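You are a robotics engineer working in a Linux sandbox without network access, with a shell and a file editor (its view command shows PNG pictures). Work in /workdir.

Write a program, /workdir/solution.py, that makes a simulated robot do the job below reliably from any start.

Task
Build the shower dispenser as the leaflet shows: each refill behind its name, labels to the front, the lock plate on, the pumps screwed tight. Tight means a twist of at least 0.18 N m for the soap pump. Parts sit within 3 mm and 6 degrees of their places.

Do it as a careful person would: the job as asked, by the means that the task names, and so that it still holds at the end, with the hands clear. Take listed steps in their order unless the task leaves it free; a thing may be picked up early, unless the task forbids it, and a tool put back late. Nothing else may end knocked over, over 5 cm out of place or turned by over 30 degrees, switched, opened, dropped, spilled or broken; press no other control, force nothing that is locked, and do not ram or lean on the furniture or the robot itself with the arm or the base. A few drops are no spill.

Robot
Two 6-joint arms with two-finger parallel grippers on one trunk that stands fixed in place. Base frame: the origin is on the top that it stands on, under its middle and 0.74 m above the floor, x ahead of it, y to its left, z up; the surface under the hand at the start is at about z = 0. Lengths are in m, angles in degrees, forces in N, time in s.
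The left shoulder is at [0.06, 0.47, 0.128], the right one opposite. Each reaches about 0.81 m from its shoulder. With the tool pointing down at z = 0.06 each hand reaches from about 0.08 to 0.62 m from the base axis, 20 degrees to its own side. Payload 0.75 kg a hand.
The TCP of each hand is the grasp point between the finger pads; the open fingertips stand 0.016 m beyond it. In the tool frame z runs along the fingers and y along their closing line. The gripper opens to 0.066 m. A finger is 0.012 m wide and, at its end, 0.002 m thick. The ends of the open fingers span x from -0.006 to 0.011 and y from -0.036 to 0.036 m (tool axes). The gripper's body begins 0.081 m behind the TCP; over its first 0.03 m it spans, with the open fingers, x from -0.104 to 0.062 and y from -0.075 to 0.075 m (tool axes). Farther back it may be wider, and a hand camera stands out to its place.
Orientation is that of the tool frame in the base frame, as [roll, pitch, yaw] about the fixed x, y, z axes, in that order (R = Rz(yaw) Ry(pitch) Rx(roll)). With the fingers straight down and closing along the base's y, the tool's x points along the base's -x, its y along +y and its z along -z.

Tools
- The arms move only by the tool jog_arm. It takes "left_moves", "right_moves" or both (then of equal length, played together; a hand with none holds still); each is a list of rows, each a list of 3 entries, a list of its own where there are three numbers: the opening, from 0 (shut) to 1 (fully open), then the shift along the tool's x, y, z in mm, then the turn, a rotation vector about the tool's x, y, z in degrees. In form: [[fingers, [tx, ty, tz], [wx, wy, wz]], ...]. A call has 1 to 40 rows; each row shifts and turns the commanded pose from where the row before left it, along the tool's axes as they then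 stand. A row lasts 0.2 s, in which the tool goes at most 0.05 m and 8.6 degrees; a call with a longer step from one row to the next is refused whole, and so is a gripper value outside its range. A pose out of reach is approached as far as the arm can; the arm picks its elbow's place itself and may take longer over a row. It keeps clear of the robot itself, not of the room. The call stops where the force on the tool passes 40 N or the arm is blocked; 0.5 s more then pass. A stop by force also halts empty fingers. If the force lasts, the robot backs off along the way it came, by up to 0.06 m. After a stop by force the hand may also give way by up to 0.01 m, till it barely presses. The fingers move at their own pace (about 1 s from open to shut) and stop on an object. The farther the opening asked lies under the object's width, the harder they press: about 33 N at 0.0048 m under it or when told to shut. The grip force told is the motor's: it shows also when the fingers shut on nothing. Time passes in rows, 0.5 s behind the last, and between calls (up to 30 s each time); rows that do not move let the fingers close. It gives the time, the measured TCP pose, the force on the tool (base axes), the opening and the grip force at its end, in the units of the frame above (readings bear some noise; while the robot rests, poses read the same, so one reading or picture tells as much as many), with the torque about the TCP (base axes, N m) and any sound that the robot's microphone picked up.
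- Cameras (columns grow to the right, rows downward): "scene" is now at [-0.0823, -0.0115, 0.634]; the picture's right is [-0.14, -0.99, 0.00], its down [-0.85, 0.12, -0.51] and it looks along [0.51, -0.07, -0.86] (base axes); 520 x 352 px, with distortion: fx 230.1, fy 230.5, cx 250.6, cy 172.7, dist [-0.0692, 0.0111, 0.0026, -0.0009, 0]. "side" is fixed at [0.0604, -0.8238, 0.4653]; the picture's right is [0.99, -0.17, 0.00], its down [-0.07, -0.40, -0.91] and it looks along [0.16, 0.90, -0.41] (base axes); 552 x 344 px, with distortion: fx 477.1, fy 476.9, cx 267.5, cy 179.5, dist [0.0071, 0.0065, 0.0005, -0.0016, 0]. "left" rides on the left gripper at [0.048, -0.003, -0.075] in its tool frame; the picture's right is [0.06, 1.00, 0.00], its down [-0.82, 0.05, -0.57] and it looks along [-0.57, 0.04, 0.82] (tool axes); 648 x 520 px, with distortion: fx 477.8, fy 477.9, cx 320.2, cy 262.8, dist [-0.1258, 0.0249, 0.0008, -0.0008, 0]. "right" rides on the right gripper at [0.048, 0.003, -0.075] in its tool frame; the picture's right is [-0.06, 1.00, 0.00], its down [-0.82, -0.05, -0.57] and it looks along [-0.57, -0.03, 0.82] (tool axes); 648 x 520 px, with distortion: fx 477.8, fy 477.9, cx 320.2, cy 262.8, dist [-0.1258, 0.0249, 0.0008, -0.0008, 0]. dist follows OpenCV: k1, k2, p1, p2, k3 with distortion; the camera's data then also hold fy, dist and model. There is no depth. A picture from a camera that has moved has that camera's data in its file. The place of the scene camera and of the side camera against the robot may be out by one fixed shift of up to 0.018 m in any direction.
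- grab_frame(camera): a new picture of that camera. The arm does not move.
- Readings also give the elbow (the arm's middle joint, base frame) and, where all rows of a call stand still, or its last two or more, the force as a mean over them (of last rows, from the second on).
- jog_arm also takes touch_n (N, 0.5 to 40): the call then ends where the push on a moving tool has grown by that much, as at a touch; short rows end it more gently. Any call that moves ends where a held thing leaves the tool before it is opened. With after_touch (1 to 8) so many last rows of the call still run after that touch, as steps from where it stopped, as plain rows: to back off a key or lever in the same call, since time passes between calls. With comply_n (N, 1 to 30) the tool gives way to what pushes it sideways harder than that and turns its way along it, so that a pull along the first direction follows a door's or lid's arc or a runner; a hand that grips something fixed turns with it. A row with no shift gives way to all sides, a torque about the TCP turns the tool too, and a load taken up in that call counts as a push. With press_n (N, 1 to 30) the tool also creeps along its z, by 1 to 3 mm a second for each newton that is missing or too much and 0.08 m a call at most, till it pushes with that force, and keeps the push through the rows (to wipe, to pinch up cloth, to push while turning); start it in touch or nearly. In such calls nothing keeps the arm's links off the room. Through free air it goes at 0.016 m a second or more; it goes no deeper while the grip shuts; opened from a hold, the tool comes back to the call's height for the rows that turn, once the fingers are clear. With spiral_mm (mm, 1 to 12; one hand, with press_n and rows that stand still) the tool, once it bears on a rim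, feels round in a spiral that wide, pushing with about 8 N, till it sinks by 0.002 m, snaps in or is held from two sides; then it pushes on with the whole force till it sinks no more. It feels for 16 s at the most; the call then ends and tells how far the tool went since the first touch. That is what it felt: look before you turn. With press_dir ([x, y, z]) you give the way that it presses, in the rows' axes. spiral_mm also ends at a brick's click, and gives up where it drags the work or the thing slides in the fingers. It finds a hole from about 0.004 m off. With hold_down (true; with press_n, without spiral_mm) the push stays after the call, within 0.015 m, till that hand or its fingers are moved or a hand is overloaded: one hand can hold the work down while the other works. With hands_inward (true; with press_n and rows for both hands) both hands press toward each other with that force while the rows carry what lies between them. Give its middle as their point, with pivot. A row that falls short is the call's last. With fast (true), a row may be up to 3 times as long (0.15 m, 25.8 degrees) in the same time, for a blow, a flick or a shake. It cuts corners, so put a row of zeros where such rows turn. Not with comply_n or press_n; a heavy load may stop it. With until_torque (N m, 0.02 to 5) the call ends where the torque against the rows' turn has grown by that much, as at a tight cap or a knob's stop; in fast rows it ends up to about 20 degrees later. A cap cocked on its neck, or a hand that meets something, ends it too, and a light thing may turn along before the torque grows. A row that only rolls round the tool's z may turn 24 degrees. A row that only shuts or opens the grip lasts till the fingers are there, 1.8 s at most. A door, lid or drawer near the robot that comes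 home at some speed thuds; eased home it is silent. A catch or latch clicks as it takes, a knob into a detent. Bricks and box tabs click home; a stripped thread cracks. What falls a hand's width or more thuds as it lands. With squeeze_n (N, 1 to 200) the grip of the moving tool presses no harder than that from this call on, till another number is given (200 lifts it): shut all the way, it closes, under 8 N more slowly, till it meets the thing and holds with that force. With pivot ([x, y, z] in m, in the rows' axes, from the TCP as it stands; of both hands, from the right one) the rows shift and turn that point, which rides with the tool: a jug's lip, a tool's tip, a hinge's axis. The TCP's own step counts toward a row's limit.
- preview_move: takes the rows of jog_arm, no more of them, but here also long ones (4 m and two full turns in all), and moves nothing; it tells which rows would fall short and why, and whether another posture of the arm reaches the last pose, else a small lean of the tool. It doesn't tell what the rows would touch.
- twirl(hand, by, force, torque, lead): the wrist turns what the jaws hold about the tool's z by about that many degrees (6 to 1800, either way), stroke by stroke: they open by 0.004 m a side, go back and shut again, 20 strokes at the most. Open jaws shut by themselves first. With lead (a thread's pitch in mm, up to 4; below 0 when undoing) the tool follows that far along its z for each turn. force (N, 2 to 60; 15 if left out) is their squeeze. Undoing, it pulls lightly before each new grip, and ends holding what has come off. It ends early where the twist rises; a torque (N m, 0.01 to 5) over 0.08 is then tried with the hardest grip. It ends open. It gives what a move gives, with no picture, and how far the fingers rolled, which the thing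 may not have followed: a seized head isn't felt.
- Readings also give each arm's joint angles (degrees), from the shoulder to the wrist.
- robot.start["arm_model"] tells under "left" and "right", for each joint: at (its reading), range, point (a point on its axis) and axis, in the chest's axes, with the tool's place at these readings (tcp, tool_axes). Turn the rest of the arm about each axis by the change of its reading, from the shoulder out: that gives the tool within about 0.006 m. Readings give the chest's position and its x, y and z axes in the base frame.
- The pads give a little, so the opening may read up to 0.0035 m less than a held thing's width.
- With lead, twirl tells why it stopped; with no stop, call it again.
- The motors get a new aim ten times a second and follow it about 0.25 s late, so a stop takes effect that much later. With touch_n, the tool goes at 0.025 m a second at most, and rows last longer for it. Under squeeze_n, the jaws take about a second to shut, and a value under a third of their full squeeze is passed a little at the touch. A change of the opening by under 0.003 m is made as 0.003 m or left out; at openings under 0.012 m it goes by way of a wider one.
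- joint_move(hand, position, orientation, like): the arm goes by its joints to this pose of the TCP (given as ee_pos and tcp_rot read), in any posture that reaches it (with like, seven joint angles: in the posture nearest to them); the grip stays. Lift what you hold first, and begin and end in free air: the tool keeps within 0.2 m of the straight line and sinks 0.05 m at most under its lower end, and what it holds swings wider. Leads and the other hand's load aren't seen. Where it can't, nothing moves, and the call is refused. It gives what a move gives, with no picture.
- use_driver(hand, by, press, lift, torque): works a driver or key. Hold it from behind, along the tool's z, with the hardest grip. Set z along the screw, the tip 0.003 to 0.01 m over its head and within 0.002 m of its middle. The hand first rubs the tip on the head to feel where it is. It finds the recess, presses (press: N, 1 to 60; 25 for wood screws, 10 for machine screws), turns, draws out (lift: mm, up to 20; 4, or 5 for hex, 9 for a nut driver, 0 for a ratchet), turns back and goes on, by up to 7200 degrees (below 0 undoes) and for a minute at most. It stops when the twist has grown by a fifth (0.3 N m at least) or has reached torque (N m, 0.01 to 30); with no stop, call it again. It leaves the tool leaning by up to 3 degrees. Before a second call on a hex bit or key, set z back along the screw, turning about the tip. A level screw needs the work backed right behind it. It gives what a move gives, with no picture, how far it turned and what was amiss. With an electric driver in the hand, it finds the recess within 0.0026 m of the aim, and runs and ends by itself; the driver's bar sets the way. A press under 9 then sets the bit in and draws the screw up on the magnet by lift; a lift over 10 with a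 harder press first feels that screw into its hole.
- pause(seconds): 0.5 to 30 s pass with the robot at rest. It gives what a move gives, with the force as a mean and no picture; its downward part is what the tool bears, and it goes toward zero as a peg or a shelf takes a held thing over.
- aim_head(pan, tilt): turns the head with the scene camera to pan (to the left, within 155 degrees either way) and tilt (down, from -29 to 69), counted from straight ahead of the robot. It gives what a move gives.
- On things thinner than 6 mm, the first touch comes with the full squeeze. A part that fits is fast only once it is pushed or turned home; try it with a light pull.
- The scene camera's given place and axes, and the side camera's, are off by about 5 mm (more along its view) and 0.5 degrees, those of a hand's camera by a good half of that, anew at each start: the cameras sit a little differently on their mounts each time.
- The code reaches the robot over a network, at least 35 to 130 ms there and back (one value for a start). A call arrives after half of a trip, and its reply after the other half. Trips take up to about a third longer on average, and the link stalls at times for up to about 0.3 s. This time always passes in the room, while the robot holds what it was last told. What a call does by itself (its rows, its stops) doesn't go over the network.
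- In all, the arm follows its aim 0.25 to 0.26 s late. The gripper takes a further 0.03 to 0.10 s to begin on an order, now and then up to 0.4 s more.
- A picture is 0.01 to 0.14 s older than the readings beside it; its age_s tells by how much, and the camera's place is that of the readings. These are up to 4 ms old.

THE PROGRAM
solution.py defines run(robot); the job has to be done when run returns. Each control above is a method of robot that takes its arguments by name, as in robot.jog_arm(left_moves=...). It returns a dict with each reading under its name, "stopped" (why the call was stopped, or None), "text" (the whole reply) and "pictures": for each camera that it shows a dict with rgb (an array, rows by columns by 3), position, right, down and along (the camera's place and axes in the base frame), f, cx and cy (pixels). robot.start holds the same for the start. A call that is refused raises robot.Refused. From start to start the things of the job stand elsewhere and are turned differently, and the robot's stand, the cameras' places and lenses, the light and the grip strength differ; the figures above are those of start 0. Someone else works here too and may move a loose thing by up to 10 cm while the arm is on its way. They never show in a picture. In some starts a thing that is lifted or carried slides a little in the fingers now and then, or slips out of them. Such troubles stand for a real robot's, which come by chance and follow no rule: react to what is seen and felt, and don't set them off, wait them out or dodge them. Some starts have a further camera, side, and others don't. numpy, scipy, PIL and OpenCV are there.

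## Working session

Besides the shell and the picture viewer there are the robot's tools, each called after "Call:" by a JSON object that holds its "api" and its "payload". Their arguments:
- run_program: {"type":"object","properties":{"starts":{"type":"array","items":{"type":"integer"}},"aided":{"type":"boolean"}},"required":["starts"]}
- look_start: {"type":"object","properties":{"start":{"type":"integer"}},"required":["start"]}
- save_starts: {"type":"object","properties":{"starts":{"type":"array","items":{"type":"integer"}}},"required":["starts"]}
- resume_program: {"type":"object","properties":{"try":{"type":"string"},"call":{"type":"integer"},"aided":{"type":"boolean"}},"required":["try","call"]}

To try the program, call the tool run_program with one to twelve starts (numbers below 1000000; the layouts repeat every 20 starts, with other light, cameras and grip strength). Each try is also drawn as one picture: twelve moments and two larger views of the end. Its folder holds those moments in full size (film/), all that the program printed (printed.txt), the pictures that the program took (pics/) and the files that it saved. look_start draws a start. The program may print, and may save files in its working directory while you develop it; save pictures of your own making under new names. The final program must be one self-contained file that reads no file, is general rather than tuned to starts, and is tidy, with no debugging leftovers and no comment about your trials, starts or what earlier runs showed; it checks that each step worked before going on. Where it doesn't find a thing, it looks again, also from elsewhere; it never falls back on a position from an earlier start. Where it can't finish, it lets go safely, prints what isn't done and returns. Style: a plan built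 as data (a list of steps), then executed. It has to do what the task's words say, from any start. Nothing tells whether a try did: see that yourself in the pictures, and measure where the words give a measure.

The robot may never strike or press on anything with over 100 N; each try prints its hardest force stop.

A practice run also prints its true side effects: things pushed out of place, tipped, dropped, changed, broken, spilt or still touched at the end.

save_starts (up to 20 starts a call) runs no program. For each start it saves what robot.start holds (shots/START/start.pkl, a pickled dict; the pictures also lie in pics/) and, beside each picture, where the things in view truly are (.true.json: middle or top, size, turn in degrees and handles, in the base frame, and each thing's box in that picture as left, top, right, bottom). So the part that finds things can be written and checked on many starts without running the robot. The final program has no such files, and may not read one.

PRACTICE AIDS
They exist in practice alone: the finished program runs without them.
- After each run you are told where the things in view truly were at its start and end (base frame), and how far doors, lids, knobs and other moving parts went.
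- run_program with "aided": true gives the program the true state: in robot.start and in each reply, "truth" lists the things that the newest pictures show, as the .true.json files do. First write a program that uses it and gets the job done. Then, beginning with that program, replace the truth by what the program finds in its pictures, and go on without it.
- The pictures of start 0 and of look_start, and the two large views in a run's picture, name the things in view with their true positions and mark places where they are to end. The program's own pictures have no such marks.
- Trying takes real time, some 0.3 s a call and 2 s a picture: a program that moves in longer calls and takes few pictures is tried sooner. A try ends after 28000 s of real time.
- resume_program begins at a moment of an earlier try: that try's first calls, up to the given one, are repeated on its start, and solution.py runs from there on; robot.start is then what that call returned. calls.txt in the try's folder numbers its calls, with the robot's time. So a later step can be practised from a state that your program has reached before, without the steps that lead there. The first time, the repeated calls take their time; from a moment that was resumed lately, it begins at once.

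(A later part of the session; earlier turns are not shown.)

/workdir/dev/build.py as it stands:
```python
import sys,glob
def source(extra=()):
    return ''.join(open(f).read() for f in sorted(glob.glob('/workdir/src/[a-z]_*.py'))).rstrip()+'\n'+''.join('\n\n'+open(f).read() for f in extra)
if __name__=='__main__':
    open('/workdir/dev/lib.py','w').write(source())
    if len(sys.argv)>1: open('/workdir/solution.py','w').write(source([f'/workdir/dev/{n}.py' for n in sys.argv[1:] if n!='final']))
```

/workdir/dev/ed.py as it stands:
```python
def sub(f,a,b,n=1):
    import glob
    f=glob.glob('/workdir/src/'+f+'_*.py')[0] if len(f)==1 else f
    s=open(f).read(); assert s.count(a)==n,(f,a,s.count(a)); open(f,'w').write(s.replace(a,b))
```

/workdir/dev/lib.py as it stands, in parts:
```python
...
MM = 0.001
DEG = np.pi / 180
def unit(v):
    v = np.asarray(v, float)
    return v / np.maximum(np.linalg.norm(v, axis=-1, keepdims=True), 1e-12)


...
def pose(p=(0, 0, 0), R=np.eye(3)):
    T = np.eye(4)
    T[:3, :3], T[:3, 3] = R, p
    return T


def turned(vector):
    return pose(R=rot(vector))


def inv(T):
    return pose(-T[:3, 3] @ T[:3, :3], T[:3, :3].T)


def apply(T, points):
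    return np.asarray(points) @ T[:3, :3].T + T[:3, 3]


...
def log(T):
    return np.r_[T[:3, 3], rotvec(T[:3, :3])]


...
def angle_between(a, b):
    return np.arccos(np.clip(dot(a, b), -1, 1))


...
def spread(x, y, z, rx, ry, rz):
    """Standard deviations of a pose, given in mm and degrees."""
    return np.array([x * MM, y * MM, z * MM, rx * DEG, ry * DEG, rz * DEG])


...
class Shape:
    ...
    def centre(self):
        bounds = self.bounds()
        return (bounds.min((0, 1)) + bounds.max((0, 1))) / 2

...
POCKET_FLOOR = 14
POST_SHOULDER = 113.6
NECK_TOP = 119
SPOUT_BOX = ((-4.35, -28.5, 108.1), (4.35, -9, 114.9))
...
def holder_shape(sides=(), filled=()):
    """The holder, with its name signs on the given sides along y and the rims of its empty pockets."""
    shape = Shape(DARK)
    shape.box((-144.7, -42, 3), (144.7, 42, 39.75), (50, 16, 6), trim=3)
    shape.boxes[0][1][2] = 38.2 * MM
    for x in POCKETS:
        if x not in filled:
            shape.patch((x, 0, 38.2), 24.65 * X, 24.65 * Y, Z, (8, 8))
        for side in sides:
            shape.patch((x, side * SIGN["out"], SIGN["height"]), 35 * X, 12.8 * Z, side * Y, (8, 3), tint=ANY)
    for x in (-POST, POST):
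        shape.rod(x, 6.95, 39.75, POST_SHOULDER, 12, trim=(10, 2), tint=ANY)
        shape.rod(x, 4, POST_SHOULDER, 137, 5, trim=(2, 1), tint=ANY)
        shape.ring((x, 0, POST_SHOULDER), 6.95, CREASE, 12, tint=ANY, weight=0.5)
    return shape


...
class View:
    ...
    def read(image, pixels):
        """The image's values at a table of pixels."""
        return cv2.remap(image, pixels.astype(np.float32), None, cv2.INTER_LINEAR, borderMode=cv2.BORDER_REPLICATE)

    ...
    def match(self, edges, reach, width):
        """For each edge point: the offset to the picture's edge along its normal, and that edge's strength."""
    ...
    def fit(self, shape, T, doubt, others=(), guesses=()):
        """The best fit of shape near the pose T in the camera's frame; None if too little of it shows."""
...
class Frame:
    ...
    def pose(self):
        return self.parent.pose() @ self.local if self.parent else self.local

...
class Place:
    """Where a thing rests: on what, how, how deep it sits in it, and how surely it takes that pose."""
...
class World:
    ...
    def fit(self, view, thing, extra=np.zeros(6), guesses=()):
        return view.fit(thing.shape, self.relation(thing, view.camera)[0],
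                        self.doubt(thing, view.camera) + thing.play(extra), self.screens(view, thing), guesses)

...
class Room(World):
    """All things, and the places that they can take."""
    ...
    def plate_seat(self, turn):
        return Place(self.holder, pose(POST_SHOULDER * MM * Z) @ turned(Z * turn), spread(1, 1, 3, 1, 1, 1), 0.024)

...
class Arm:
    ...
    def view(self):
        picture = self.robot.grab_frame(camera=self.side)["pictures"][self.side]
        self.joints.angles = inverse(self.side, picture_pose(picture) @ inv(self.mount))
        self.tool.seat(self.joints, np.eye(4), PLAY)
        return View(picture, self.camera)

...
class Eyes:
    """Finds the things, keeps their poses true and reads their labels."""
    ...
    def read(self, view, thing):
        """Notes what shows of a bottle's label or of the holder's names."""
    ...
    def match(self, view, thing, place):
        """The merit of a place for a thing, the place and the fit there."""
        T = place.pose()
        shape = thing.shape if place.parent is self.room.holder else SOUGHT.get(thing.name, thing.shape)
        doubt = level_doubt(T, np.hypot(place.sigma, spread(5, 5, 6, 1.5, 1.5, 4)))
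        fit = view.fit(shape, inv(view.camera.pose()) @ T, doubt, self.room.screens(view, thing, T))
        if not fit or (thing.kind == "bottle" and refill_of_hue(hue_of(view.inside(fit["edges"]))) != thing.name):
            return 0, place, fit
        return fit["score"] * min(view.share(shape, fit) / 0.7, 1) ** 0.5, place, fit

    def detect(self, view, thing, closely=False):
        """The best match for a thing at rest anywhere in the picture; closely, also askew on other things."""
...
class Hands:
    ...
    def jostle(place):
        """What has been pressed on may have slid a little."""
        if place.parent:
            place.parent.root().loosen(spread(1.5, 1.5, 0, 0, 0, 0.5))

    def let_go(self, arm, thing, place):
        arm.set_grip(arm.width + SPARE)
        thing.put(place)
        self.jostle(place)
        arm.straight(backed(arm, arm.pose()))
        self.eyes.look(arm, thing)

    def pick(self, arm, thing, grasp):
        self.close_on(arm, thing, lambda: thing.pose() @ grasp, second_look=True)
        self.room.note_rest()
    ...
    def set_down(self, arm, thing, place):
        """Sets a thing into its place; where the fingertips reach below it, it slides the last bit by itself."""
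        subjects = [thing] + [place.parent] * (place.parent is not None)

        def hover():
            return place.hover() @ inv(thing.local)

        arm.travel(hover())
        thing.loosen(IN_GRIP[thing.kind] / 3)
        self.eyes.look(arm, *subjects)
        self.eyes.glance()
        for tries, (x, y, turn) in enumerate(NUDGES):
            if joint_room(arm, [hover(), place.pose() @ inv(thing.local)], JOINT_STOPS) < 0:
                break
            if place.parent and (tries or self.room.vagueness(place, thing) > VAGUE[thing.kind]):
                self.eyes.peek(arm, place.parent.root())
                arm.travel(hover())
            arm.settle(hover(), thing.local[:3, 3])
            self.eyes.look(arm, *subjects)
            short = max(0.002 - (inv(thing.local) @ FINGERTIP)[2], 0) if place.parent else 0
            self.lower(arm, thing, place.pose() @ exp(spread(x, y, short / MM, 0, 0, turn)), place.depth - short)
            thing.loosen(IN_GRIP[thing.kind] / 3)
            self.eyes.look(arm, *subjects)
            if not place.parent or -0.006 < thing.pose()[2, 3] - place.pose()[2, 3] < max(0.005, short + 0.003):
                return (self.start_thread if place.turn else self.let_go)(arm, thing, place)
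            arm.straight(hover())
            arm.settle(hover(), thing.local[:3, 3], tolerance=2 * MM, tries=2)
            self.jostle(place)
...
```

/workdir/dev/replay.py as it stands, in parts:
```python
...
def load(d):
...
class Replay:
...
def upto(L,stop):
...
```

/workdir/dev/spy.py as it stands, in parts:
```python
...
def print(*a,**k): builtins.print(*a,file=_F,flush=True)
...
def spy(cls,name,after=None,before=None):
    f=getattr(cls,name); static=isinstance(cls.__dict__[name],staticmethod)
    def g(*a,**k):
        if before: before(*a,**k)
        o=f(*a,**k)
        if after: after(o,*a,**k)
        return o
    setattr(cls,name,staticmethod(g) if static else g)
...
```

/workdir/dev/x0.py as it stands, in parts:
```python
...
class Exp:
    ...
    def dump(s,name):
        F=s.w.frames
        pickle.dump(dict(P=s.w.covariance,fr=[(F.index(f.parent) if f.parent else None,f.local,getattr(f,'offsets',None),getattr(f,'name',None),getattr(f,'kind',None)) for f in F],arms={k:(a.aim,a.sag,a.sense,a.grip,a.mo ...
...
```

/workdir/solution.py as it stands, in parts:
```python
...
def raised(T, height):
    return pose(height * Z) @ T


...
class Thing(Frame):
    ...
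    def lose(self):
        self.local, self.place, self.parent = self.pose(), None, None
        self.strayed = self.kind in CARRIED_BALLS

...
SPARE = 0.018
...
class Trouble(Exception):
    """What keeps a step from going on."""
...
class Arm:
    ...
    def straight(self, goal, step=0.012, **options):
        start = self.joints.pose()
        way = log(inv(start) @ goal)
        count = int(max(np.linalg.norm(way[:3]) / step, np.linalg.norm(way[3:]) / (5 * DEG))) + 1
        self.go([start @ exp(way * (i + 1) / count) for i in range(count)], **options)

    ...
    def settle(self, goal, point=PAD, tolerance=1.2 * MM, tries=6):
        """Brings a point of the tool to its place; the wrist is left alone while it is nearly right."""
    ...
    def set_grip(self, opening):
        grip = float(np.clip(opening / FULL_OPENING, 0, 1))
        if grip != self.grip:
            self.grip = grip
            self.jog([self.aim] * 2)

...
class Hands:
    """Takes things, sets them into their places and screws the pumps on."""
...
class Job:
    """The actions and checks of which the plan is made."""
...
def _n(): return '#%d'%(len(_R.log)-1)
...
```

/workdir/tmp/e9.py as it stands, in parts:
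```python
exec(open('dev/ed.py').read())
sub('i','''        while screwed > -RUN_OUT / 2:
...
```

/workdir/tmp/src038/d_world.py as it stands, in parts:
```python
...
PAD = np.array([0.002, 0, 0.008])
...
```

```bash
cd /workdir; export OMP_NUM_THREADS=1; cat > tmp/pl2.py <<'E'
exec(open('/workdir/dev/replay.py').read())
import re
out=[]
for f in sorted(glob.glob('/workdir/runs/0[23]*/spy.txt')):
    d=os.path.dirname(f); name=d.split('/')[-1]
    if name[:3]<'027' or not os.path.exists(d+'/log.pkl'): continue
    s=open(f).read()
    if 'STEP put the lock plate on' not in s: continue
    part=s.split('STEP put the lock plate on')[1].split('STEP set a pump')[0]
    L=pickle.load(open(d+'/log.pkl','rb'))
    for a,b in zip(re.findall(r'#(\d+) +lower from',part),re.findall(r'#(\d+) +lowered',part)):
        rows=[]
        for i in range(int(a)+1,int(b)+1):
            n,k,o=L[i][:3]; side='left' if 'left_moves' in k else 'right'
            t=[t for t in o.get('truth',[]) if t['name']=='lock plate']; h=[t for t in o.get('truth',[]) if 'holder' in t['name']]
            rows.append((o[side+'_ee_pos'][2],o[side+'_ft_force'][2],o[side+'_opening'],t[0] if t else None,h[0] if h else None))
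        out.append((name,rows))
pickle.dump(out,open('tmp/pl2.pkl','wb')); print(len(out))
E
python tmp/pl2.py; cat > tmp/pl3.py <<'E'
import pickle,numpy as np
out=pickle.load(open('tmp/pl2.pkl','rb'))
n=0
for name,rows in out:
    z=np.array([r[0] for r in rows]); F=np.array([r[1] for r in rows])
    zz=(z-z[-1])*1000
    st=[i for i in range(1,len(z)) if z[i-1]-z[i]<0.001 and zz[i]>4 and zz[i]<17]
    mid=F[(zz>4)]
    if len(st)>=2 or (len(mid) and mid.max()>7.5): n+=1; print(name[:12],' '.join('%.0f:%.0f'%(a,b) for a,b in zip(zz,F) if a<19),'| op %.1f'%((rows[0][2]-rows[-1][2])*1000),'tilt',max(r[3]['tilt'] for r in rows) if all(r[3] for r in rows) else '')
print(n,len(out))
E
python tmp/pl3.py | cut -c1-200; grep -n "^PAD\|^HOVER" src/*.py
```

```text
127
027_start15 18:0 17:1 14:1 14:2 13:2 13:2 11:1 11:0 10:1 8:2 8:-0 6:1 3:1 0:6 0:6 | op -0.2 tilt 1
028_start16 18:0 17:-3 16:-4 15:-5 15:-5 15:0 7:1 0:1 0:4 | op -0.3 tilt 1
029_start13 18:1 17:2 15:2 14:1 12:-1 12:0 11:1 8:1 5:2 2:2 1:3 0:8 | op 0.0 tilt 1
030_start167 19:1 15:2 14:2 10:1 10:-0 11:3 11:8 7:1 7:2 4:-7 4:-3 4:-0 3:-2 0:1 0:4 | op 0.0 tilt 1
030_start171 17:-0 15:1 15:1 10:2 8:1 8:-0 6:2 4:1 1:2 0:10 | op 0.2 tilt 1
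031_start172 18:-0 14:1 14:1 11:7 11:7 11:9 10:8 4:2 0:3 0:11 | op 1.1 tilt 1
032_start195 18:-0 17:1 16:2 13:2 11:2 10:-1 9:0 7:2 7:1 6:2 2:2 0:4 0:9 | op 0.0 tilt 1
033_start214 15:-1 13:5 13:7 12:11 12:12 5:3 0:8 0:12 | op 0.2 tilt 5
034_start226 17:1 13:0 8:1 7:2 7:5 5:9 4:6 3:4 3:7 2:8 1:8 1:4 0:8 0:11 0:9 | op 1.4 tilt 9
035_start239 15:-3 16:2 10:2 9:2 6:-0 9:-6 8:1 1:2 -0:9 0:8 | op 0.0 tilt 1
035_start253 13:1 12:-0 12:9 11:10 11:7 5:3 0:5 0:12 | op 0.0 tilt 1
037_start312 19:1 13:-0 12:2 11:-4 11:-2 6:0 6:1 6:-1 0:10 0:9 | op 0.0 tilt 2
037_start315 16:0 15:0 11:2 11:1 9:2 7:1 3:2 -0:8 0:9 | op -0.1 tilt 1
037_start319 17:2 17:1 12:1 11:2 9:2 9:1 8:2 6:2 0:2 0:4 | op -0.1 tilt 0
039_start362 18:0 15:0 12:1 11:10 11:9 10:9 10:-0 10:2 10:6 8:10 6:-2 5:-2 0:4 0:13 | op 1.6 tilt 10
15 127
src/d_world.py:5:PAD = np.array([0.002, 0, 0.008])
src/d_world.py:6:HOVER = 0.014
```

```bash
cd /workdir; cat src/e_room.py; cat dev/replay.py
```

```text
# ---------------------------------------------------------------- the things of the job and their places

ON_TABLE = spread(3, 3, 0.2, 0.1, 0.1, 2)
ON_REST = spread(3, 3, 2, 2, 2, 2)
ASKEW = spread(5, 5, 8, 8, 8, 8)
LYING = turned(X * np.pi / 2)
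COLLAR = 0.087
REST_HEIGHT = 0.016
LOOSE_PUMP = 0.038
FIRST_TURN = 30
INKED = 0.12


def spun(T, turn, step):
    """A pose turned about the vertical, step by step, through that many degrees."""
    return [turned(Z * angle * DEG) @ T for angle in range(0, turn, step)]


def tumbled(thing, rng):
    """Attitudes, at random, in which a fallen thing may lean on others."""
    count, most = {"bottle": (900, 120), "plate": (1800, 55), "pump": (1500, 130)}[thing.kind]
    return [turned(Z * yaw) @ turned(X * tilt) @ turned(Z * roll) @ pose(-thing.shape.centre())
            for yaw, tilt, roll in DEG * rng.uniform(0, (360, most, 360), (count, 3))]


LAID = {"bottle": [pose(0.0239 * Z) @ LYING @ T for T in spun(pose(-0.05 * Z), 360, 90)],
        "plate": [np.eye(4)],
        "pump": [pose(0.0154 * Z) @ LYING @ turned(Z * roll * DEG) @ pose(-COLLAR * Z) for roll in (-67, 67)]}
# The ways in which a thing lies on the table: its attitudes, the grid step to try them at, and their doubt.
RESTS = {
    "leaflet": [(spun(turned(Z * -135 * DEG) @ turned(X * -30 * DEG), 90, 4), 0.012, spread(3, 3, 2, 1, 1, 2))],
    "holder": [(spun(np.eye(4), 180, 5), 0.01, ON_TABLE)],
    "stand": [(spun(np.eye(4), 180, 9), 0.01, ON_TABLE)],
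    "bottle": [(spun(np.eye(4), 90, 18), 0.008, ON_TABLE),
               (spun(LAID["bottle"][0], 360, 12), 0.008, spread(3, 3, 2, 2, 2, 3))],
    "plate": [(spun(pose(height * Z), 180, 5), 0.008, ON_REST) for height in (REST_HEIGHT, 0)],
    "pump": [(spun(T, 360, 12), 0.006, spread(3, 3, 3, 6, 6, 6)) for T in LAID["pump"]],
}
SOUGHT = {"lock plate": plate_shape(CREAM), "pump": pump_shape(DARK),
          **{name: bottle_shape(refill["tint"]) for name, refill in REFILLS.items()}}


class Ground:
    """The heights of the table and of the things on it."""
    CELL, CORNER = 0.003, np.array([-0.3, -0.75])

    def __init__(self, things):
        self.heights = np.zeros((500, 400), np.float32)
        solids = [corners for thing in things for corners in apply(thing.pose(), thing.shape.corners())]
        for corners in sorted(solids, key=lambda corners: corners[:, 2].max()):
            cv2.fillConvexPoly(self.heights, cv2.convexHull(self.cells(corners)), corners[:, 2].max())
        self.heights = cv2.erode(self.heights, np.ones((3, 3)))

    def cells(self, points):
        return np.clip((points[..., :2] - self.CORNER) / self.CELL, 0, (399, 499)).astype(np.int32)

    def lift(self, points):
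        """How far each row of points has to rise to rest on the ground."""
        cells = self.cells(points)
        return (self.heights[cells[..., 1], cells[..., 0]] - points[..., 2]).max(-1)


class Room(World):
    """All things, and the places that they can take."""

    def __init__(self):
        super().__init__()
        for kind, table in (("fixture", FIXTURES), ("wall", WALLS)):
            for name, (position, shape) in table.items():
                Thing(self, name, kind, shape).put(Place(None, pose(position), EXACT))
        self.leaflet = Thing(self, "leaflet", "leaflet", leaflet_shape())
        self.holder = Thing(self, "holder", "holder", holder_shape())
        self.stand = Thing(self, "pump stand", "stand", stand_shape())
        self.bottles = [Thing(self, name, "bottle", bottle_shape()) for name in REFILLS]
        self.plate = Thing(self, "lock plate", "plate", plate_shape())
        self.pumps = [Thing(self, "pump", "pump", pump_shape()) for _ in REFILLS]
        self.plate_rest = Thing(self, "plate rest", "fixture", PLATE_REST)
        self.parts = [self.leaflet, self.holder, self.stand, *self.bottles, self.plate, *self.pumps]
        self.front = None
        self.pocket_of = {}
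        self.ink = {bottle: {} for bottle in self.bottles}

    def note_found(self, thing):
        """A bottle that is found anew may show any face."""
        if thing.kind == "bottle":
            self.ink[thing] = {}
        self.note_rest()

    def note_rest(self):
        """A plate that lies level a little above the table lies on its rest."""
        T = self.plate.pose()
        if self.plate.place and self.plate.place.parent is None and T[2, 2] > 0.998 and 0.008 < T[2, 3] < 0.025:
            self.plate_rest.put(Place(None, pose((*T[:2, 3], REST_HEIGHT)) @ turned(Z * heading(T)), EXACT))

    def redraw_holder(self):
        """Fits the holder's shape to what is known of its front and to what stands in it."""
        filled = [PITCH * round(bottle.local[0, 3] / MM / PITCH) for bottle in self.bottles
                  if bottle.parent is self.holder]
        self.holder.shape = holder_shape([] if self.front is None else [-np.cos(self.front)], filled)

    def label_turn(self, bottle):
        """The turn from a bottle's -y face to the one with its label; None while that isn't known."""
        ink = {face: np.median(readings) for face, readings in self.ink[bottle].items()}
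        inked = [face for face in ink if ink[face] > INKED]
        unread = [face for face in range(4) if face not in ink]
        if inked or len(unread) == 1:
            return np.pi / 2 * (max(inked, key=ink.get) if inked else unread[0])
        return None

    def pocket(self, x, turn):
        return Place(self.holder, pose(MM * np.array([x, 0, POCKET_FLOOR])) @ turned(Z * turn),
                     spread(1, 1, 2, 1, 1, 1.5), 0.026)

    def own_pocket(self, bottle):
        return self.pocket(self.pocket_of[bottle.name], self.front - self.label_turn(bottle))

    def plate_seat(self, turn):
        return Place(self.holder, pose(POST_SHOULDER * MM * Z) @ turned(Z * turn), spread(1, 1, 3, 1, 1, 1), 0.024)

    def neck(self, bottle, turn, cost=0):
        """The place of a loose pump on a bottle, its spout turned that far from the front."""
        turn += self.front - heading(bottle.local)
        local = pose(LOOSE_PUMP * Z) @ turned(Z * turn)
        return Place(bottle, local, spread(1, 1, 3, 1.5, 1.5, 5), 0.081, cost, FIRST_TURN)

    def stand_holes(self, pump):
        """The free holes of the stand, each with several ways for the spout to point."""
        taken = [other.local[1, 3] for other in self.pumps if other is not pump and other.parent is self.stand]
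        return [Place(self.stand, pose((0, y * MM, 0.012)) @ turned(Z * turn * DEG), spread(2, 2, 1, 2, 2, 12), 0.062)
                for y in STAND_HOLES if all(abs(y * MM - other) > 0.03 for other in taken)
                for turn in range(0, 360, 30)]

    def pump_on(self, bottle):
        return next((pump for pump in self.pumps if pump.parent is bottle), None)

    def pinned(self, thing):
        """Whether a part that was put on later keeps a thing in the holder."""
        over = {"bottle": self.plate.parent is self.holder, "plate": any(map(self.pump_on, self.bottles))}
        return thing.parent is self.holder and over[thing.kind]

    def sockets(self, thing):
        """The places on other things in which a thing may be found."""
        places = []
        if thing.kind == "pump" and self.stand.place:
            places += self.stand_holes(thing)
        if self.front is not None and self.holder.place:
            if thing.kind == "pump":
                places += [self.neck(bottle, turn * DEG) for bottle in self.bottles for turn in range(0, 360, 20)
                           if bottle.parent is self.holder and self.pump_on(bottle) in (None, thing)]
            if thing.kind == "bottle":
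                places += [self.pocket(x, 0) for x in POCKETS]
            if thing.kind == "plate":
                places += [self.plate_seat(0)]
        return places

    def gap(self, thing, T):
        """How far a thing's edges, at the pose T, are from all else."""
        points = apply(T, thing.shape.table[::3, :3])
        return min(other.shape.distance(apply(inv(other.pose()), points)).min()
                   for other in self.things() if not other.rides_on(thing))

    def spots(self, thing, attitude=np.eye(4)):
        """Free places on the table for a thing in this attitude, the near and roomy ones first."""
        places = []
        for x, y in itertools.product(np.arange(0.08, 0.45, 0.04), np.arange(-0.32, 0.37, 0.04)):
            for T in pose((x, y, 0)) @ spun(attitude, 360, 45):
                gap = self.gap(thing, T)
                if gap > 0.02:
                    cost = 2 * apart(T, thing.pose())[0] + 1.5 * max(1 - gap / 0.08, 0)
                    places.append(Place(None, T, spread(3, 3, 1, 1, 1, 3), 0, cost))
        return sorted(places, key=lambda place: place.cost)

    def stops(self, thing):
        """Places at which a thing can be set down upright to be taken anew."""
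        if thing.kind == "pump":
            return self.stand_holes(thing)
        rest = thing is self.plate and self.plate_rest.place
        return [Place(None, rest.local @ turned(Z * turn), ON_REST) for turn in (0, np.pi) if rest] + self.spots(thing)

    def beds(self, thing):
        """Places at which a thing can be laid down, on the side that is lowest now."""
        return self.spots(thing, max(LAID[thing.kind], key=lambda T: dot(T[2, :3], thing.pose()[2, :3])))


# offline replay of a run: load(dir) gives the log with pictures; upto(L, call) gives the job. LIB=020 uses that run's code.
import sys,glob,os,pickle; sys.path.insert(0,'/workdir/dev')
if os.environ.get('LIB'): exec(open('/workdir/dev/old/%s.py'%os.environ['LIB']).read().split('\nimport pickle,time')[0])
else: from lib import *
exec(open('/workdir/dev/dbg.py').read())
class Stop(BaseException): pass
class Pic(dict):
    def __getitem__(s,k):
        return cv2.imread(dict.__getitem__(s,'file'))[...,::-1].copy() if k=='rgb' else dict.__getitem__(s,k)
def load(d):
    d=glob.glob('/workdir/runs/'+d)[0]
    L=pickle.load(open(d+'/log.pkl','rb'))
    fs=sorted(glob.glob(d+'/pics/*.png'),key=lambda f:int(os.path.basename(f).split('_')[0]))
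    fs=[f for f in fs if not os.path.basename(f).startswith('000')]
    for c in L[0][2]['pictures']: L[0][2]['pictures'][c]=Pic(L[0][2]['pictures'][c],file=f'{d}/pics/000_{c}.png')
    i=0
    for n,k,o in L:
        if n=='grab_frame':
            assert k['camera'] in os.path.basename(fs[i]),(fs[i],k)
            o['pictures'][k['camera']]=Pic(o['pictures'][k['camera']],file=fs[i]); i+=1
    return L
class Replay:
    class Refused(Exception): pass
    def __init__(s,L,stop=1e9): s.L=L; s.start=L[0][2]; s.i=0; s.stop=stop
    def __getattr__(s,name):
        def f(**k):
            s.i+=1
            if s.i>s.stop or s.i>=len(s.L) or s.L[s.i][0]!=name or k.get('camera')!=s.L[s.i][1].get('camera'):
                print('replay ends at',s.i,name); raise Stop
            return s.L[s.i][2]
        return f
def upto(L,stop):
    jobs=[]; init=Job.__init__
    def hook(s,r): init(s,r); jobs.append(s)
    Job.__init__=hook
    try: run(Replay(L,stop))
    except Stop: pass
    finally: Job.__init__=init
    return jobs[0]
```

```bash
cd /workdir; export OMP_NUM_THREADS=1; cat > tmp/hu.py <<'E'
exec(open('/workdir/dev/replay.py').read())
L=load('039_start362')
od=Eyes.detect
R=[]
oi=Replay.__init__
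def ini(s,*a): oi(s,*a); R.append(s)
Replay.__init__=ini
def det(s,view,thing,closely=False):
    if thing.kind=='plate' and s.room.front is not None:
        out=[]
        for tilt in (-45,-25,0,25,45):
            P=Place(s.room.holder,pose(0.136*Z)@turned(X*tilt*DEG)@pose(-0.003*Z),spread(1,2,5,10,2,1),0.01)
            m,_,f=s.match(view,thing,P)
            if f:
                T=inv(s.room.holder.pose())@view.camera.pose()@f['pose']
                out.append('%d: %.2f z%.0f t%.0f'%(tilt,m,apply(T,0.003*Z)[2]/MM,log(T)[3]/DEG))
        print(R[0].i,L[R[0].i][1],' | '.join(out),flush=True)
    o=od(s,view,thing,closely)
    if thing.kind=='plate': print('      was %.2f'%o[0])
    return o
Eyes.detect=det
upto(L,int(sys.argv[1]))
E
timeout 560 python tmp/hu.py 266 2>&1 | cut -c1-200
```

```text
      was 0.82
put the lock plate on: the lock plate slipped out of the fingers
237 {'camera': 'scene'} -45: 0.59 z130 t-46 | -25: 0.81 z137 t-26 | 0: 0.53 z133 t-6 | 25: 0.42 z129 t21 | 45: 0.45 z126 t50
      was 0.44
239 {'camera': 'scene'} -45: 0.76 z131 t-47 | -25: 0.80 z139 t-26 | 0: 0.57 z133 t-6 | 25: 0.46 z129 t20 | 45: 0.47 z126 t50
      was 0.45
241 {'camera': 'scene'} -45: 0.83 z133 t-45 | -25: 0.82 z140 t-25 | 0: 0.57 z131 t-2 | 25: 0.53 z115 t28 | 45: 0.48 z130 t46
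      was 0.47
244 {'camera': 'right'} -45: 0.89 z126 t-48 | -25: 0.68 z139 t-24 | 0: 0.44 z119 t-2 | 25: 0.42 z131 t22 | 45: 0.27 z125 t41
      was 0.95
put the lock plate on: the lock plate is not where it was
256 {'camera': 'scene'} -45: 0.84 z129 t-46 | -25: 0.82 z139 t-25 | 0: 0.57 z132 t-4 | 25: 0.45 z120 t29 | 45: 0.50 z123 t52
      was 0.47
258 {'camera': 'scene'} -45: 0.79 z130 t-47 | -25: 0.80 z139 t-26 | 0: 0.58 z132 t-5 | 25: 0.44 z130 t20 | 45: 0.48 z126 t51
      was 0.47
260 {'camera': 'scene'} -45: 0.87 z132 t-45 | -25: 0.81 z141 t-26 | 0: 0.55 z135 t-5 | 25: 0.43 z107 t25 | 45: 0.44 z127 t50
      was 0.48
263 {'camera': 'left'} -45: 0.66 z138 t-33 | -25: 0.82 z138 t-29 | 0: 0.54 z135 t-6 | 25: 0.34 z138 t26 | 45: 0.25 z138 t37
      was 0.66
replay ends at 267 grab_frame
```

```bash
cd /workdir; export OMP_NUM_THREADS=1; cat > tmp/e10.py <<'E'
exec(open('dev/ed.py').read())
sub('b','POST_SHOULDER = 113.6\n','POST_SHOULDER, POST_TOP = 113.6, 137\n')
sub('b','POST_SHOULDER, 137, 5','POST_SHOULDER, POST_TOP, 5')
sub('e','''    def neck(self, bottle, turn, cost=0):
''','''    def post_tops(self):
        """The places of a plate that hangs on top of the posts, tipped about its length."""
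        poses = [pose(POST_TOP * MM * Z) @ turned(X * tilt * DEG) @ pose(-self.plate.shape.centre())
                 for tilt in range(-60, 61, 10)]
        return [Place(self.holder, T, spread(1, 2, 4, 6, 2, 1), 0.024) for T in poses]

    def neck(self, bottle, turn, cost=0):
''')
sub('e','places += [self.plate_seat(0)]','places += [self.plate_seat(0), *self.post_tops()]')
sub('i','''        """Sets a thing into its place; where the fingertips reach below it, it slides the last bit by itself."""
''','''        """Sets a thing into its place; where the fingertips reach below it, it slides the last bit by itself.

        A misfit that has pushed the thing along the fingers counts twice, so that the thing is gripped anew.
        """
''')
sub('i','''            short = max(0.002''','''            gripped = apply(inv(thing.local), PAD)
            short = max(0.002''')
sub('i','''            self.jostle(place)
        self.misfits.append(thing)
''','''            self.jostle(place)
            if np.linalg.norm(apply(thing.local, gripped) - PAD) > 0.0025:
                self.misfits.append(thing)
                break
        self.misfits.append(thing)
''')
E
python tmp/e10.py; python dev/build.py; sed -n '/^class Thing/,/^class Joints/p' src/d_world.py; sed -n '/^def coaxial/,+4p' src/*.py; cat > tmp/hu2.py <<'E'
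exec(open('/workdir/dev/replay.py').read())
L=load('039_start362')
od=Eyes.detect; osk=Room.sockets
R=[]
oi=Replay.__init__
def ini(s,*a): oi(s,*a); R.append(s)
Replay.__init__=ini
pt=Room.post_tops
def det(s,view,thing,closely=False):
    if thing.kind=='plate' and s.room.front is not None:
        Room.post_tops=pt; t=time.time()
        m,P,f=od(s,view,thing,closely)
        T=inv(s.room.holder.pose())@view.camera.pose()@f['pose']
        print(R[0].i,L[R[0].i][1],'%.2f z%.0f t%.0f'%(m,apply(T,0.003*Z)[2]/MM,log(T)[3]/DEG),P.parent and P.parent.name,'%.0fs'%(time.time()-t),flush=True)
    Room.post_tops=lambda s:[]
    return od(s,view,thing,closely)
Eyes.detect=det
upto(L,int(sys.argv[1]))
E
timeout 560 python tmp/hu2.py 266 2>&1 | cut -c1-200
```

```text
class Thing(Frame):
    """A thing in the room."""

    def __init__(self, world, name, kind, shape):
        self.name, self.kind, self.shape = name, kind, shape
        self.place, self.strayed = None, False
        super().__init__(world, None, np.eye(4), EXACT)

    def put(self, place):
        self.place = place
        self.seat(place.parent, place.local, place.sigma)

    def lose(self):
        self.local, self.place, self.parent = self.pose(), None, None
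        self.strayed = self.kind in CARRIED_BALLS

    def reset(self):
        if self.kind not in ("fixture", "wall") and not self.parent:
            self.place = None

    def held(self):
        return self.parent is not None and not isinstance(self.parent, Thing)

    def play(self, sigma):
        """The covariance of doubts along the table's axes; in a hand, along the tool's and about the pads."""
        return doubt_from(inv(self.local) @ pose(PAD), sigma) if self.held() else level_doubt(self.pose(), sigma)

    def loosen(self, sigma):
        self.world.covariance[self.index, self.index] += self.play(sigma)

    def slides(self):
        """Motions by which a held thing may have slid between the pads."""
        down = -unit(self.parent.pose()[2, :3] * (1, 0, 1))
        return [log(inv(self.local) @ pose(slide * MM * down) @ about(PAD, Y * turn * DEG) @ self.local)
                for slide in range(-9, 19, 3) for turn in range(-8, 9, 4)]

    def middle(self):
        return apply(self.pose(), self.shape.centre())


def doubt_from(T, sigma):
    """The covariance of doubts along the axes of T, in the frame that T is given in."""
    return adjoint(T) * sigma ** 2 @ adjoint(T).T


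def level_doubt(T, sigma):
    """The covariance, in the frame T, of doubts along the table's axes."""
    return doubt_from(pose(R=T[:3, :3].T), sigma)


class World:
    """A Kalman filter over the errors of arms and cameras and the poses of the things."""

    def __init__(self):
        self.frames, self.covariance = [], np.zeros((0, 0))

    def enrol(self, frame):
        self.frames.append(frame)
        self.covariance = np.pad(self.covariance, (0, 6))
        return slice(len(self.covariance) - 6, len(self.covariance))

    def state(self):
        return self.covariance.copy(), [vars(frame).copy() for frame in self.frames]

    def restore(self, state):
        self.covariance = state[0].copy()
        for frame, values in zip(self.frames, state[1]):
            vars(frame).update(values)

    def things(self):
        return [frame for frame in self.frames if isinstance(frame, Thing) and frame.place]

    @staticmethod
    def relation(frame, camera):
        """The frame's pose as the camera sees it, and how that changes with the unknowns."""
        T = frame.pose()
        return inv(camera.pose()) @ T, adjoint(inv(T)) @ (frame.jacobian() - camera.jacobian())

    def doubt(self, frame, camera):
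        J = self.relation(frame, camera)[1]
        return J @ self.covariance @ J.T + FLATNESS

    def vagueness(self, place, thing):
        """How unsure it is where a place is, as seen from a thing: the largest level deviation."""
        A = adjoint(inv(place.local))[:2]
        return np.sqrt(np.linalg.eigvalsh(A @ self.doubt(place.parent, thing) @ A.T)[-1])

    def screens(self, view, thing, T=None):
        """The other things, each with the way from the camera's frame to its own, were the thing at T."""
        eye = view.camera.pose()
        moved = eye if T is None else thing.pose() @ inv(T) @ eye
        return [(other.shape, inv(other.pose()) @ (moved if other.rides_on(thing) else eye))
                for other in self.things() if other is not thing and other.kind != "wall"]

    def fit(self, view, thing, extra=np.zeros(6), guesses=()):
        return view.fit(thing.shape, self.relation(thing, view.camera)[0],
                        self.doubt(thing, view.camera) + thing.play(extra), self.screens(view, thing), guesses)

    def learn(self, frame, camera, fit):
        """Takes a fit of the frame's shape into the filter."""
        H, done = fit["information"], np.zeros(len(self.covariance))
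        for _ in range(3):
            T, J = self.relation(frame, camera)
            cross = self.covariance @ J.T
            gain = cross @ np.linalg.inv(np.eye(6) + H @ (J @ cross + FLATNESS))
            change = gain @ (fit["slope"] + H @ (log(inv(T) @ fit["pose"]) + J @ done)) - done
            for other in self.frames:
                other.correct(change[other.index])
            done += change
        self.covariance -= gain @ H @ cross.T
        self.covariance = (self.covariance + self.covariance.T) / 2


def coaxial(A, B):
    """Whether two poses are much the same but for a turn about their z."""
    return apart(A, B)[0] < 12 * MM and angle_between(A[:3, 2], B[:3, 2]) < 3 * DEG


put the lock plate on: the lock plate doesn't go in
replay ends at 191 jog_arm
```

```bash
cd /workdir; export OMP_NUM_THREADS=1; sed 's/gripped) - PAD) > 0.0025:/gripped) - PAD) > 1:/' dev/lib.py > dev/old/t01.py; LIB=t01 timeout 560 python tmp/hu2.py 266 2>&1 | cut -c1-200
```

```text
put the lock plate on: the lock plate slipped out of the fingers
237 {'camera': 'scene'} 0.96 z128 t-59 holder 3s
239 {'camera': 'scene'} 0.91 z129 t-59 holder 2s
241 {'camera': 'scene'} 0.97 z129 t-60 holder 2s
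244 {'camera': 'right'} 0.97 z128 t-59 holder 11s
put the lock plate on: the lock plate is not where it was
256 {'camera': 'scene'} 0.97 z129 t-59 holder 2s
258 {'camera': 'scene'} 0.92 z129 t-59 holder 2s
260 {'camera': 'scene'} 0.96 z129 t-59 holder 3s
263 {'camera': 'left'} 0.83 z138 t-30 holder 12s
replay ends at 267 grab_frame
```

```bash
cd /workdir; sed -n '/def outline/,/def patch/p' src/c_vision.py; sed -n '/^def plate_shape/,/^def /p' src/b_shapes.py
```

```text
    def outline(self, shape, T, others=None):
        """The edge points that show when shape has the pose T in the camera's frame.

        Without others, only the shape itself hides any, and the picture has no bounds.
        """
        eye = inv(T)[:3, 3]
        edges = shape.edges(eye)
        keep = edges["shows"]
        if others is not None:
            keep &= self.shows(apply(T, edges["probe"]), others)
        keep[keep] = ~shape.hides(edges["probe"][keep], eye)
        edges = {key: value[keep] for key, value in edges.items()}
        edges["pixels"] = self.pixels(apply(T, edges["points"]))

        def slope(direction):
            return (self.pixels(apply(T, edges["points"] + 1e-5 * direction)) - edges["pixels"]) / 1e-5

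        edges["tangent"] = unit(slope(edges["along"]))
        normal = edges["tangent"][:, ::-1] * (-1, 1)
        edges["normal"] = normal * np.where(dot(normal, slope(edges["out"])) < 0, -1, 1)[:, None]
        shift = np.stack([dot(slope(axis), edges["normal"]) for axis in (X, Y, Z)], 1)
        edges["jacobian"] = np.c_[shift, np.cross(edges["points"], shift)]
        return edges

    @staticmethod
    def contrast(inside, outside, tint):
        """How strongly the colour steps, in the expected way where there is one."""
        step = inside - outside
        size = np.where(tint.any(-1), np.maximum(dot(step, tint), 0), 0.8 * np.sqrt(dot(step, step)))
        return size / np.sqrt(((inside + outside).mean(-1) / 2 + 20) / 100)

    def match(self, edges, reach, width):
        """For each edge point: the offset to the picture's edge along its normal, and that edge's strength."""
        steps = np.arange(-reach - 1, reach + 1.01, 0.5)
        line = edges["pixels"][:, None] + steps[:, None] * edges["normal"][:, None]
        light = sum(self.read(self.light, line + k * edges["tangent"][:, None]) for k in (-2, 0, 2)) / 3
        colour = 255 * light ** (1 / 2.2)
        size = self.contrast(colour[:, :-4], colour[:, 4:], edges["tint"][:, None])
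        steps, rows = steps[2:-2], np.arange(len(line))
        peak = (size > np.roll(size, 1, 1)) & (size >= np.roll(size, -1, 1)) & (size > 4)
        peak[:, [0, -1]] = False
        strength = peak * size ** 2 / (size ** 2 + 100) * np.sqrt(size / (size.max(1, keepdims=True) + 1e-6))
        best = (strength / (1 + (steps / width) ** 2)).argmax(1)

        def summit(curve, i):
            a, b, c = (curve[rows, np.clip(i + k, 0, len(steps) - 1)] for k in (-1, 0, 1))
            shift = np.clip(0.25 * (a - c) / np.minimum(a - 2 * b + c, -1e-9), -0.3, 0.3)
            return steps[i] + shift, b >= np.maximum(a, c)

        steepness = np.linalg.norm(light[:, :-4] - light[:, 4:], axis=2)
        near = abs(np.arange(len(steps)) - best[:, None]) <= 2
        exact, is_summit = summit(steepness, (steepness * near).argmax(1))
        return np.where(is_summit, exact, summit(size, best)[0]), strength[rows, best]

    def agreement(self, edges, points, gap):
        """For each row of places (in the camera's frame) for the edge points, how well the picture agrees."""
        pixels = self.pixels(points.astype(np.float32))
        sides = (self.read(self.colour, pixels + k * gap * edges["normal"]) for k in (-1, 1))
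        size = self.contrast(*sides, edges["tint"].astype(np.float32))
        return (size / (size + 20) * self.read(self.free, pixels)) @ edges["weight"] / edges["weight"].sum()

    def search(self, edges, T, doubt):
        """A few motions within the doubt (a covariance) that bring the edges onto the picture's."""
        rng = np.random.default_rng(0)
        some = thinned(edges, 120)
        root = np.linalg.cholesky(doubt)
        sway = np.percentile(np.linalg.norm(edges["jacobian"] @ root, axis=1), 80)
        best = np.zeros((1, 6))
        for scatter, gap in ((1.4, np.clip(sway / 3, 2, 14)), (0.4, np.clip(sway / 6, 2, 7)), (0.15, 3), (0.06, 2)):
            draws = np.r_[best, best[rng.integers(len(best), size=1500)] + scatter * rng.normal(size=(1500, 6))]
            motion = (draws @ root.T)[:, None]
            swing = np.cross(motion[..., 3:], some["points"])
            points = some["points"] + motion[..., :3] + swing + np.cross(motion[..., 3:], swing) / 2
            best = draws[np.argsort(0.002 * dot(draws, draws) - self.agreement(some, apply(T, points), gap))[:30]]
        chosen = []
        for motion in best @ root.T:
            if all(abs(edges["jacobian"] @ (motion - other)).mean() > 2 for other in chosen):
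                chosen.append(motion)
        return chosen[:2]

    def refine(self, shape, T, doubt, others, motion):
        prior = np.linalg.inv(doubt)
        for reach, width in ((8, 4), (6, 2.5), (4, 1.5), (3, 1), (3, 1)):
            edges = self.outline(shape, T @ exp(motion), others)
            if len(edges["points"]) < 12:
                return None
            offset, strength = self.match(edges, reach, width)
            weighted = edges["jacobian"].T * edges["weight"] * strength / (width ** 2 + offset ** 2)
            information = weighted @ edges["jacobian"]
            change = np.linalg.solve(information + prior, weighted @ offset - prior @ motion)
            motion = log(exp(motion) @ exp(change))
        found = hits(offset, strength, 1.3)
        return {"pose": T @ exp(motion), "edges": edges, "count": len(found),
                "information": information, "slope": weighted @ offset - information @ change,
                "score": found @ edges["weight"] / edges["weight"].sum() - 0.003 * motion @ prior @ motion}

    def spin(self, shape, T, others, reach):
        """The pose T turned about its z, within a reach, till most of the outline is found."""
        def found(P):
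            edges = self.outline(shape, P, others)
            return (hits(*self.match(edges, 4, 2), 2) - 0.3).sum() if len(edges["points"]) else 0

        return max((T @ turned(Z * turn) for turn in np.arange(-reach, reach, 5 * DEG)), key=found)

    def fit(self, shape, T, doubt, others=(), guesses=()):
        """The best fit of shape near the pose T in the camera's frame; None if too little of it shows."""
        edges = self.outline(shape, T, others)
        if len(edges["points"]) < 20:
            return None
        starts = [np.zeros(6), *guesses]
        if np.percentile(dot(edges["jacobian"] @ doubt, edges["jacobian"]), 80) > 2.5 ** 2:
            starts += self.search(edges, T, doubt)
        best = best_fit(self.refine(shape, T, doubt, others, motion) for motion in starts)
        if best and doubt[5, 5] > (15 * DEG) ** 2:
            motion = log(inv(T) @ self.spin(shape, best["pose"], others, min(3 * doubt[5, 5] ** 0.5, np.pi)))
            best = best_fit([best, self.refine(shape, T, doubt, others, motion)])
        return best

    def share(self, shape, fit):
        """How much of the shape's outline a fit could see."""
        return fit["count"] / len(self.outline(shape, fit["pose"])["points"])

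    def scan(self, shape, attitudes, step, tiles=TILES, ground=None):
        """Poses of shape in these attitudes, a grid step apart, from the one that agrees best downward.

        With a ground, each pose is lifted till it rests on that.
        """
        to_camera = inv(self.camera.pose())
        ticks = np.arange(-TILE / 2, TILE / 2, step) + step / 2
        shifts = np.array(list(itertools.product(ticks, ticks, [0])))
        found = []
        for x, y in tiles:
            spots = apply(to_camera, shifts + (x, y, 0))
            if not self.shows(spots, ()).any():
                continue
            gap = np.clip(step * self.focal[0] / spots[:, 2].mean(), 2, 14)
            for attitude in attitudes:
                T = pose((x, y, 0)) @ attitude
                edges = self.outline(shape, to_camera @ T)
                if len(edges["points"]) >= 20:
                    edges = thinned(edges, 48)
                    if ground:
                        shifts[:, 2] = ground.lift(apply(T, edges["points"]) + shifts[:, None] * (1, 1, 0))
                    points = apply(to_camera @ T, edges["points"]) + (shifts @ to_camera[:3, :3].T)[:, None]
                    scores = self.agreement(edges, points, gap)
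                    found += [(scores[i], pose(shifts[i]) @ T) for i in np.argsort(-scores)[:2]]
        chosen = []
        for _, T in sorted(found, key=lambda entry: -entry[0])[:300]:
            if all(np.linalg.norm(log(inv(other) @ T) * (1, 1, 1, 0.05, 0.05, 0.05)) > 0.025 for other in chosen):
                chosen.append(T)
                yield T

    def inside(self, edges):
        """The light from just inside the edges."""
        return self.read(self.light, (edges["pixels"] - 3 * edges["normal"])[None])

    def patch(self, T, field, others):
def plate_shape(tint=ANY):
    shape = Shape(tint)
    shape.box((-139.6, -20.85, 0), (139.6, 20.85, 6), (50, 8, 0), trim=2, underside=False)
    for xs, size, count in ((POCKETS, 13.35, 24), ((-POST, POST), 5.6, 12)):
        for x in xs:
            shape.ring((x, 0, 6), size, MARK, count, tint=-tint)
    return shape


def pump_shape(tint=ANY):
```

```bash
cd /workdir; export OMP_NUM_THREADS=1; python - <<'E'
import cv2,numpy as np
ims=[cv2.imread(f'/workdir/runs/039_start362/v{n}.jpg') for n in ('244','263','281','325','351','365')]
ims=[cv2.resize(i,(480,385)) for i in ims]
cv2.imwrite('/workdir/tmp/m.png',np.vstack([np.hstack(ims[:3]),np.hstack(ims[3:])]))
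E
```

```text
(no output)
```

View /workdir/tmp/m.png

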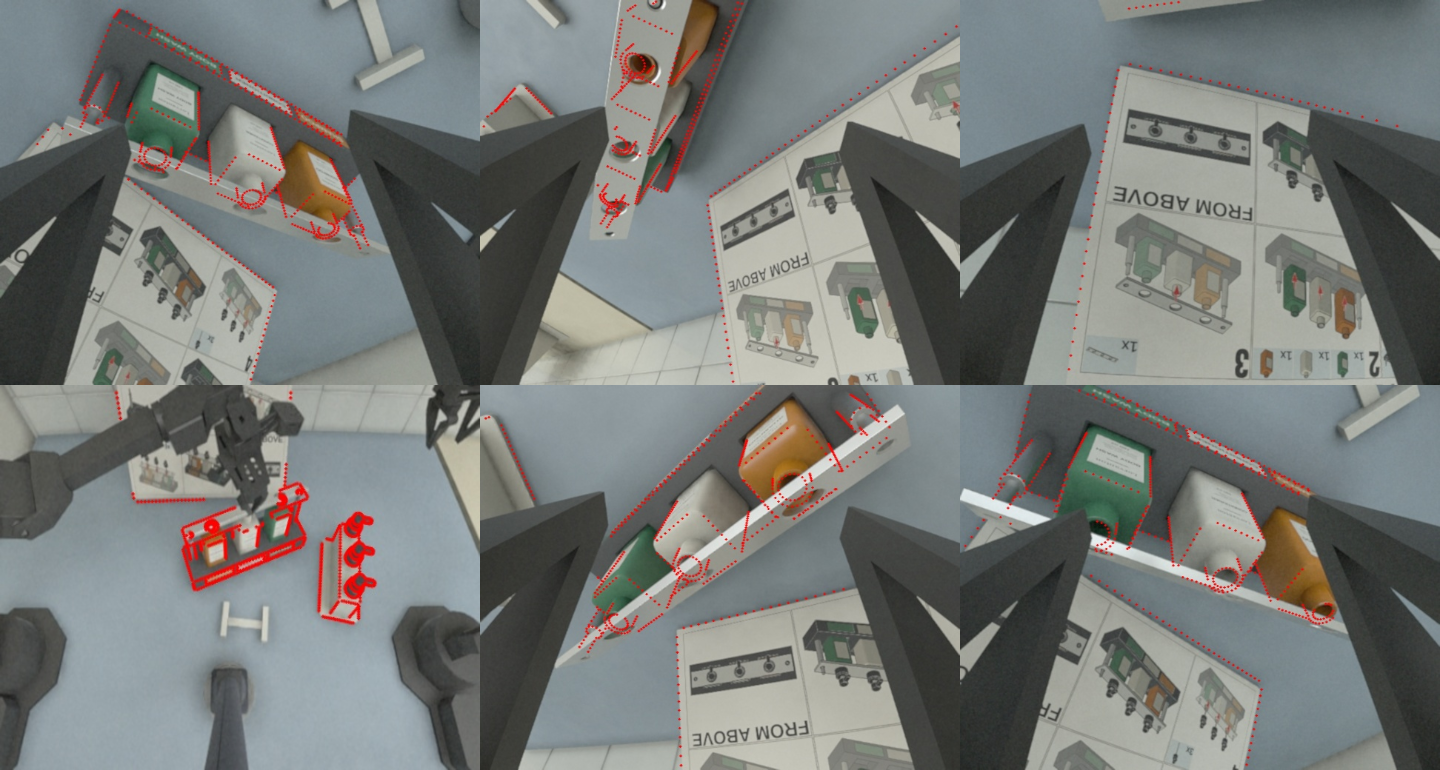

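```bash
cd /workdir; export OMP_NUM_THREADS=1; cat > tmp/e11.py <<'E'
exec(open('dev/ed.py').read())
sub('h','''        """The merit of a place for a thing, the place and the fit there."""
''','''        """The merit of a place for a thing, the place and the fit there; a plate seen on edge could be anywhere."""
''')
sub('h','''            return 0, place, fit
''','''            return 0, place, fit
        if thing.kind == "plate" and angle_between(fit["pose"][:3, 2], -fit["pose"][:3, 3]) > 72 * DEG:
            return 0, place, fit
''')
sub('e','range(-60, 61, 10)]','range(-50, 51, 10)]')
E
python tmp/e11.py; python dev/build.py; sed 's/gripped) - PAD) > 0.0025:/gripped) - PAD) > 1:/; s/> 72 \* DEG:/> GRAZE[0] * DEG:/' dev/lib.py > dev/old/t01.py; echo "GRAZE=[999]" >> dev/old/t01.py
sed -i 's/Room.post_tops=pt; t=time.time()/Room.post_tops=pt; GRAZE[0]=72; t=time.time()/; s/    Room.post_tops=lambda s:\[\]/    Room.post_tops=lambda s:[]; GRAZE[0]=999/' tmp/hu2.py; sed -n '/^def angle_between/,+3p' src/a_base.py; LIB=t01 timeout 570 python tmp/hu2.py 380 2>&1 | cut -c1-200
```

```text
def angle_between(a, b):
    return np.arccos(np.clip(dot(a, b), -1, 1))


put the lock plate on: the lock plate slipped out of the fingers
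237 {'camera': 'scene'} 0.63 z135 t-23 holder 2s
239 {'camera': 'scene'} 0.68 z135 t-24 holder 2s
241 {'camera': 'scene'} 0.67 z140 t-23 holder 2s
244 {'camera': 'right'} 0.58 z-0 t-0 None 49s
replay ends at 248 grab_frame
```

```bash
cd /workdir; export OMP_NUM_THREADS=1; python - <<'E'
exec(open('dev/ed.py').read())
sub('h','-fit["pose"][:3, 3]) > 72','-unit(fit["pose"][:3, 3])) > 72')
sub('tmp/hu2.py','t=time.time()\n','t=time.time(); st=s.rng.bit_generator.state\n')
sub('tmp/hu2.py',"        T=inv(s.room.holder","        s.rng.bit_generator.state=st\n        T=inv(s.room.holder")
E
python dev/build.py; sed 's/gripped) - PAD) > 0.0025:/gripped) - PAD) > 1:/; s/> 72 \* DEG:/> GRAZE[0] * DEG:/' dev/lib.py > dev/old/t01.py; echo "GRAZE=[999]" >> dev/old/t01.py; (LIB=t01 timeout 1500 python tmp/hu2.py 384 > tmp/hu2.txt 2>&1 &) ; sleep 560; cut -c1-200 tmp/hu2.txt
```

```text
put the lock plate on: the lock plate slipped out of the fingers
237 {'camera': 'scene'} 0.80 z138 t-27 holder 2s
239 {'camera': 'scene'} 0.80 z140 t-27 holder 2s
241 {'camera': 'scene'} 0.81 z140 t-24 holder 2s
244 {'camera': 'right'} 0.69 z139 t-32 holder 51s
put the lock plate on: the lock plate is not where it was
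256 {'camera': 'scene'} 0.82 z140 t-27 holder 2s
258 {'camera': 'scene'} 0.81 z141 t-27 holder 2s
260 {'camera': 'scene'} 0.81 z142 t-26 holder 2s
263 {'camera': 'left'} 0.83 z138 t-30 holder 10s
put the lock plate on: the lock plate is not where it was
274 {'camera': 'scene'} 0.83 z141 t-27 holder 2s
276 {'camera': 'scene'} 0.81 z140 t-27 holder 2s
278 {'camera': 'scene'} 0.80 z141 t-25 holder 2s
281 {'camera': 'right'} 0.34 z258 t-0 None 50s
```

```bash
cd /workdir; export OMP_NUM_THREADS=1; cat > dev/jam.py <<'E'
_lw=Hands.lower; _JAM=[0]
def _jam(arm,thing,target,depth):
    if thing.kind=='plate' and target[2,3]>0.1:
        _JAM[0]+=1; k=1 if int(arm.robot.start['right_ee_pos'][0]*1e4)%2 else -1
        if _JAM[0]==1:
            print(_n(),'JAM push'); return _lw(arm,thing,target@pose((0,k*0.0028,0)),depth)
        if _JAM[0]==2:
            print(_n(),'JAM drop'); T=raised(target,0.0145)@pose((0,k*0.003,0))@turned(X*-k*20*DEG)
            arm.straight(T@inv(thing.local)); arm.settle(T@inv(thing.local),thing.local[:3,3])
            arm.set_grip(arm.width+SPARE); thing.lose(); raise Trouble('dropped on purpose')
    return _lw(arm,thing,target,depth)
Hands.lower=staticmethod(_jam)
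_ap=Job.assembly_plan
Job.assembly_plan=lambda s:[st for st in _ap(s) if 'pump' not in st.name]
E
sleep 420; tail -n +15 tmp/hu2.txt | cut -c1-200; python dev/build.py dbg spy jam; cp solution.py dev/old/040.py
```

```text
281 {'camera': 'right'} 0.34 z258 t-0 None 50s
283 {'camera': 'right'} 0.26 z95 t-60 None 49s
285 {'camera': 'right'} 0.28 z266 t-1 None 50s
put the lock plate on: the fingers didn't close on the lock plate
300 {'camera': 'scene'} 0.80 z139 t-27 holder 2s
302 {'camera': 'scene'} 0.80 z140 t-27 holder 2s
304 {'camera': 'scene'} 0.81 z141 t-25 holder 2s
307 {'camera': 'right'} 0.33 z19 t-0 None 31s
309 {'camera': 'right'} 0.31 z76 t-72 None 50s
311 {'camera': 'right'} 0.28 z265 t-5 None 50s
```

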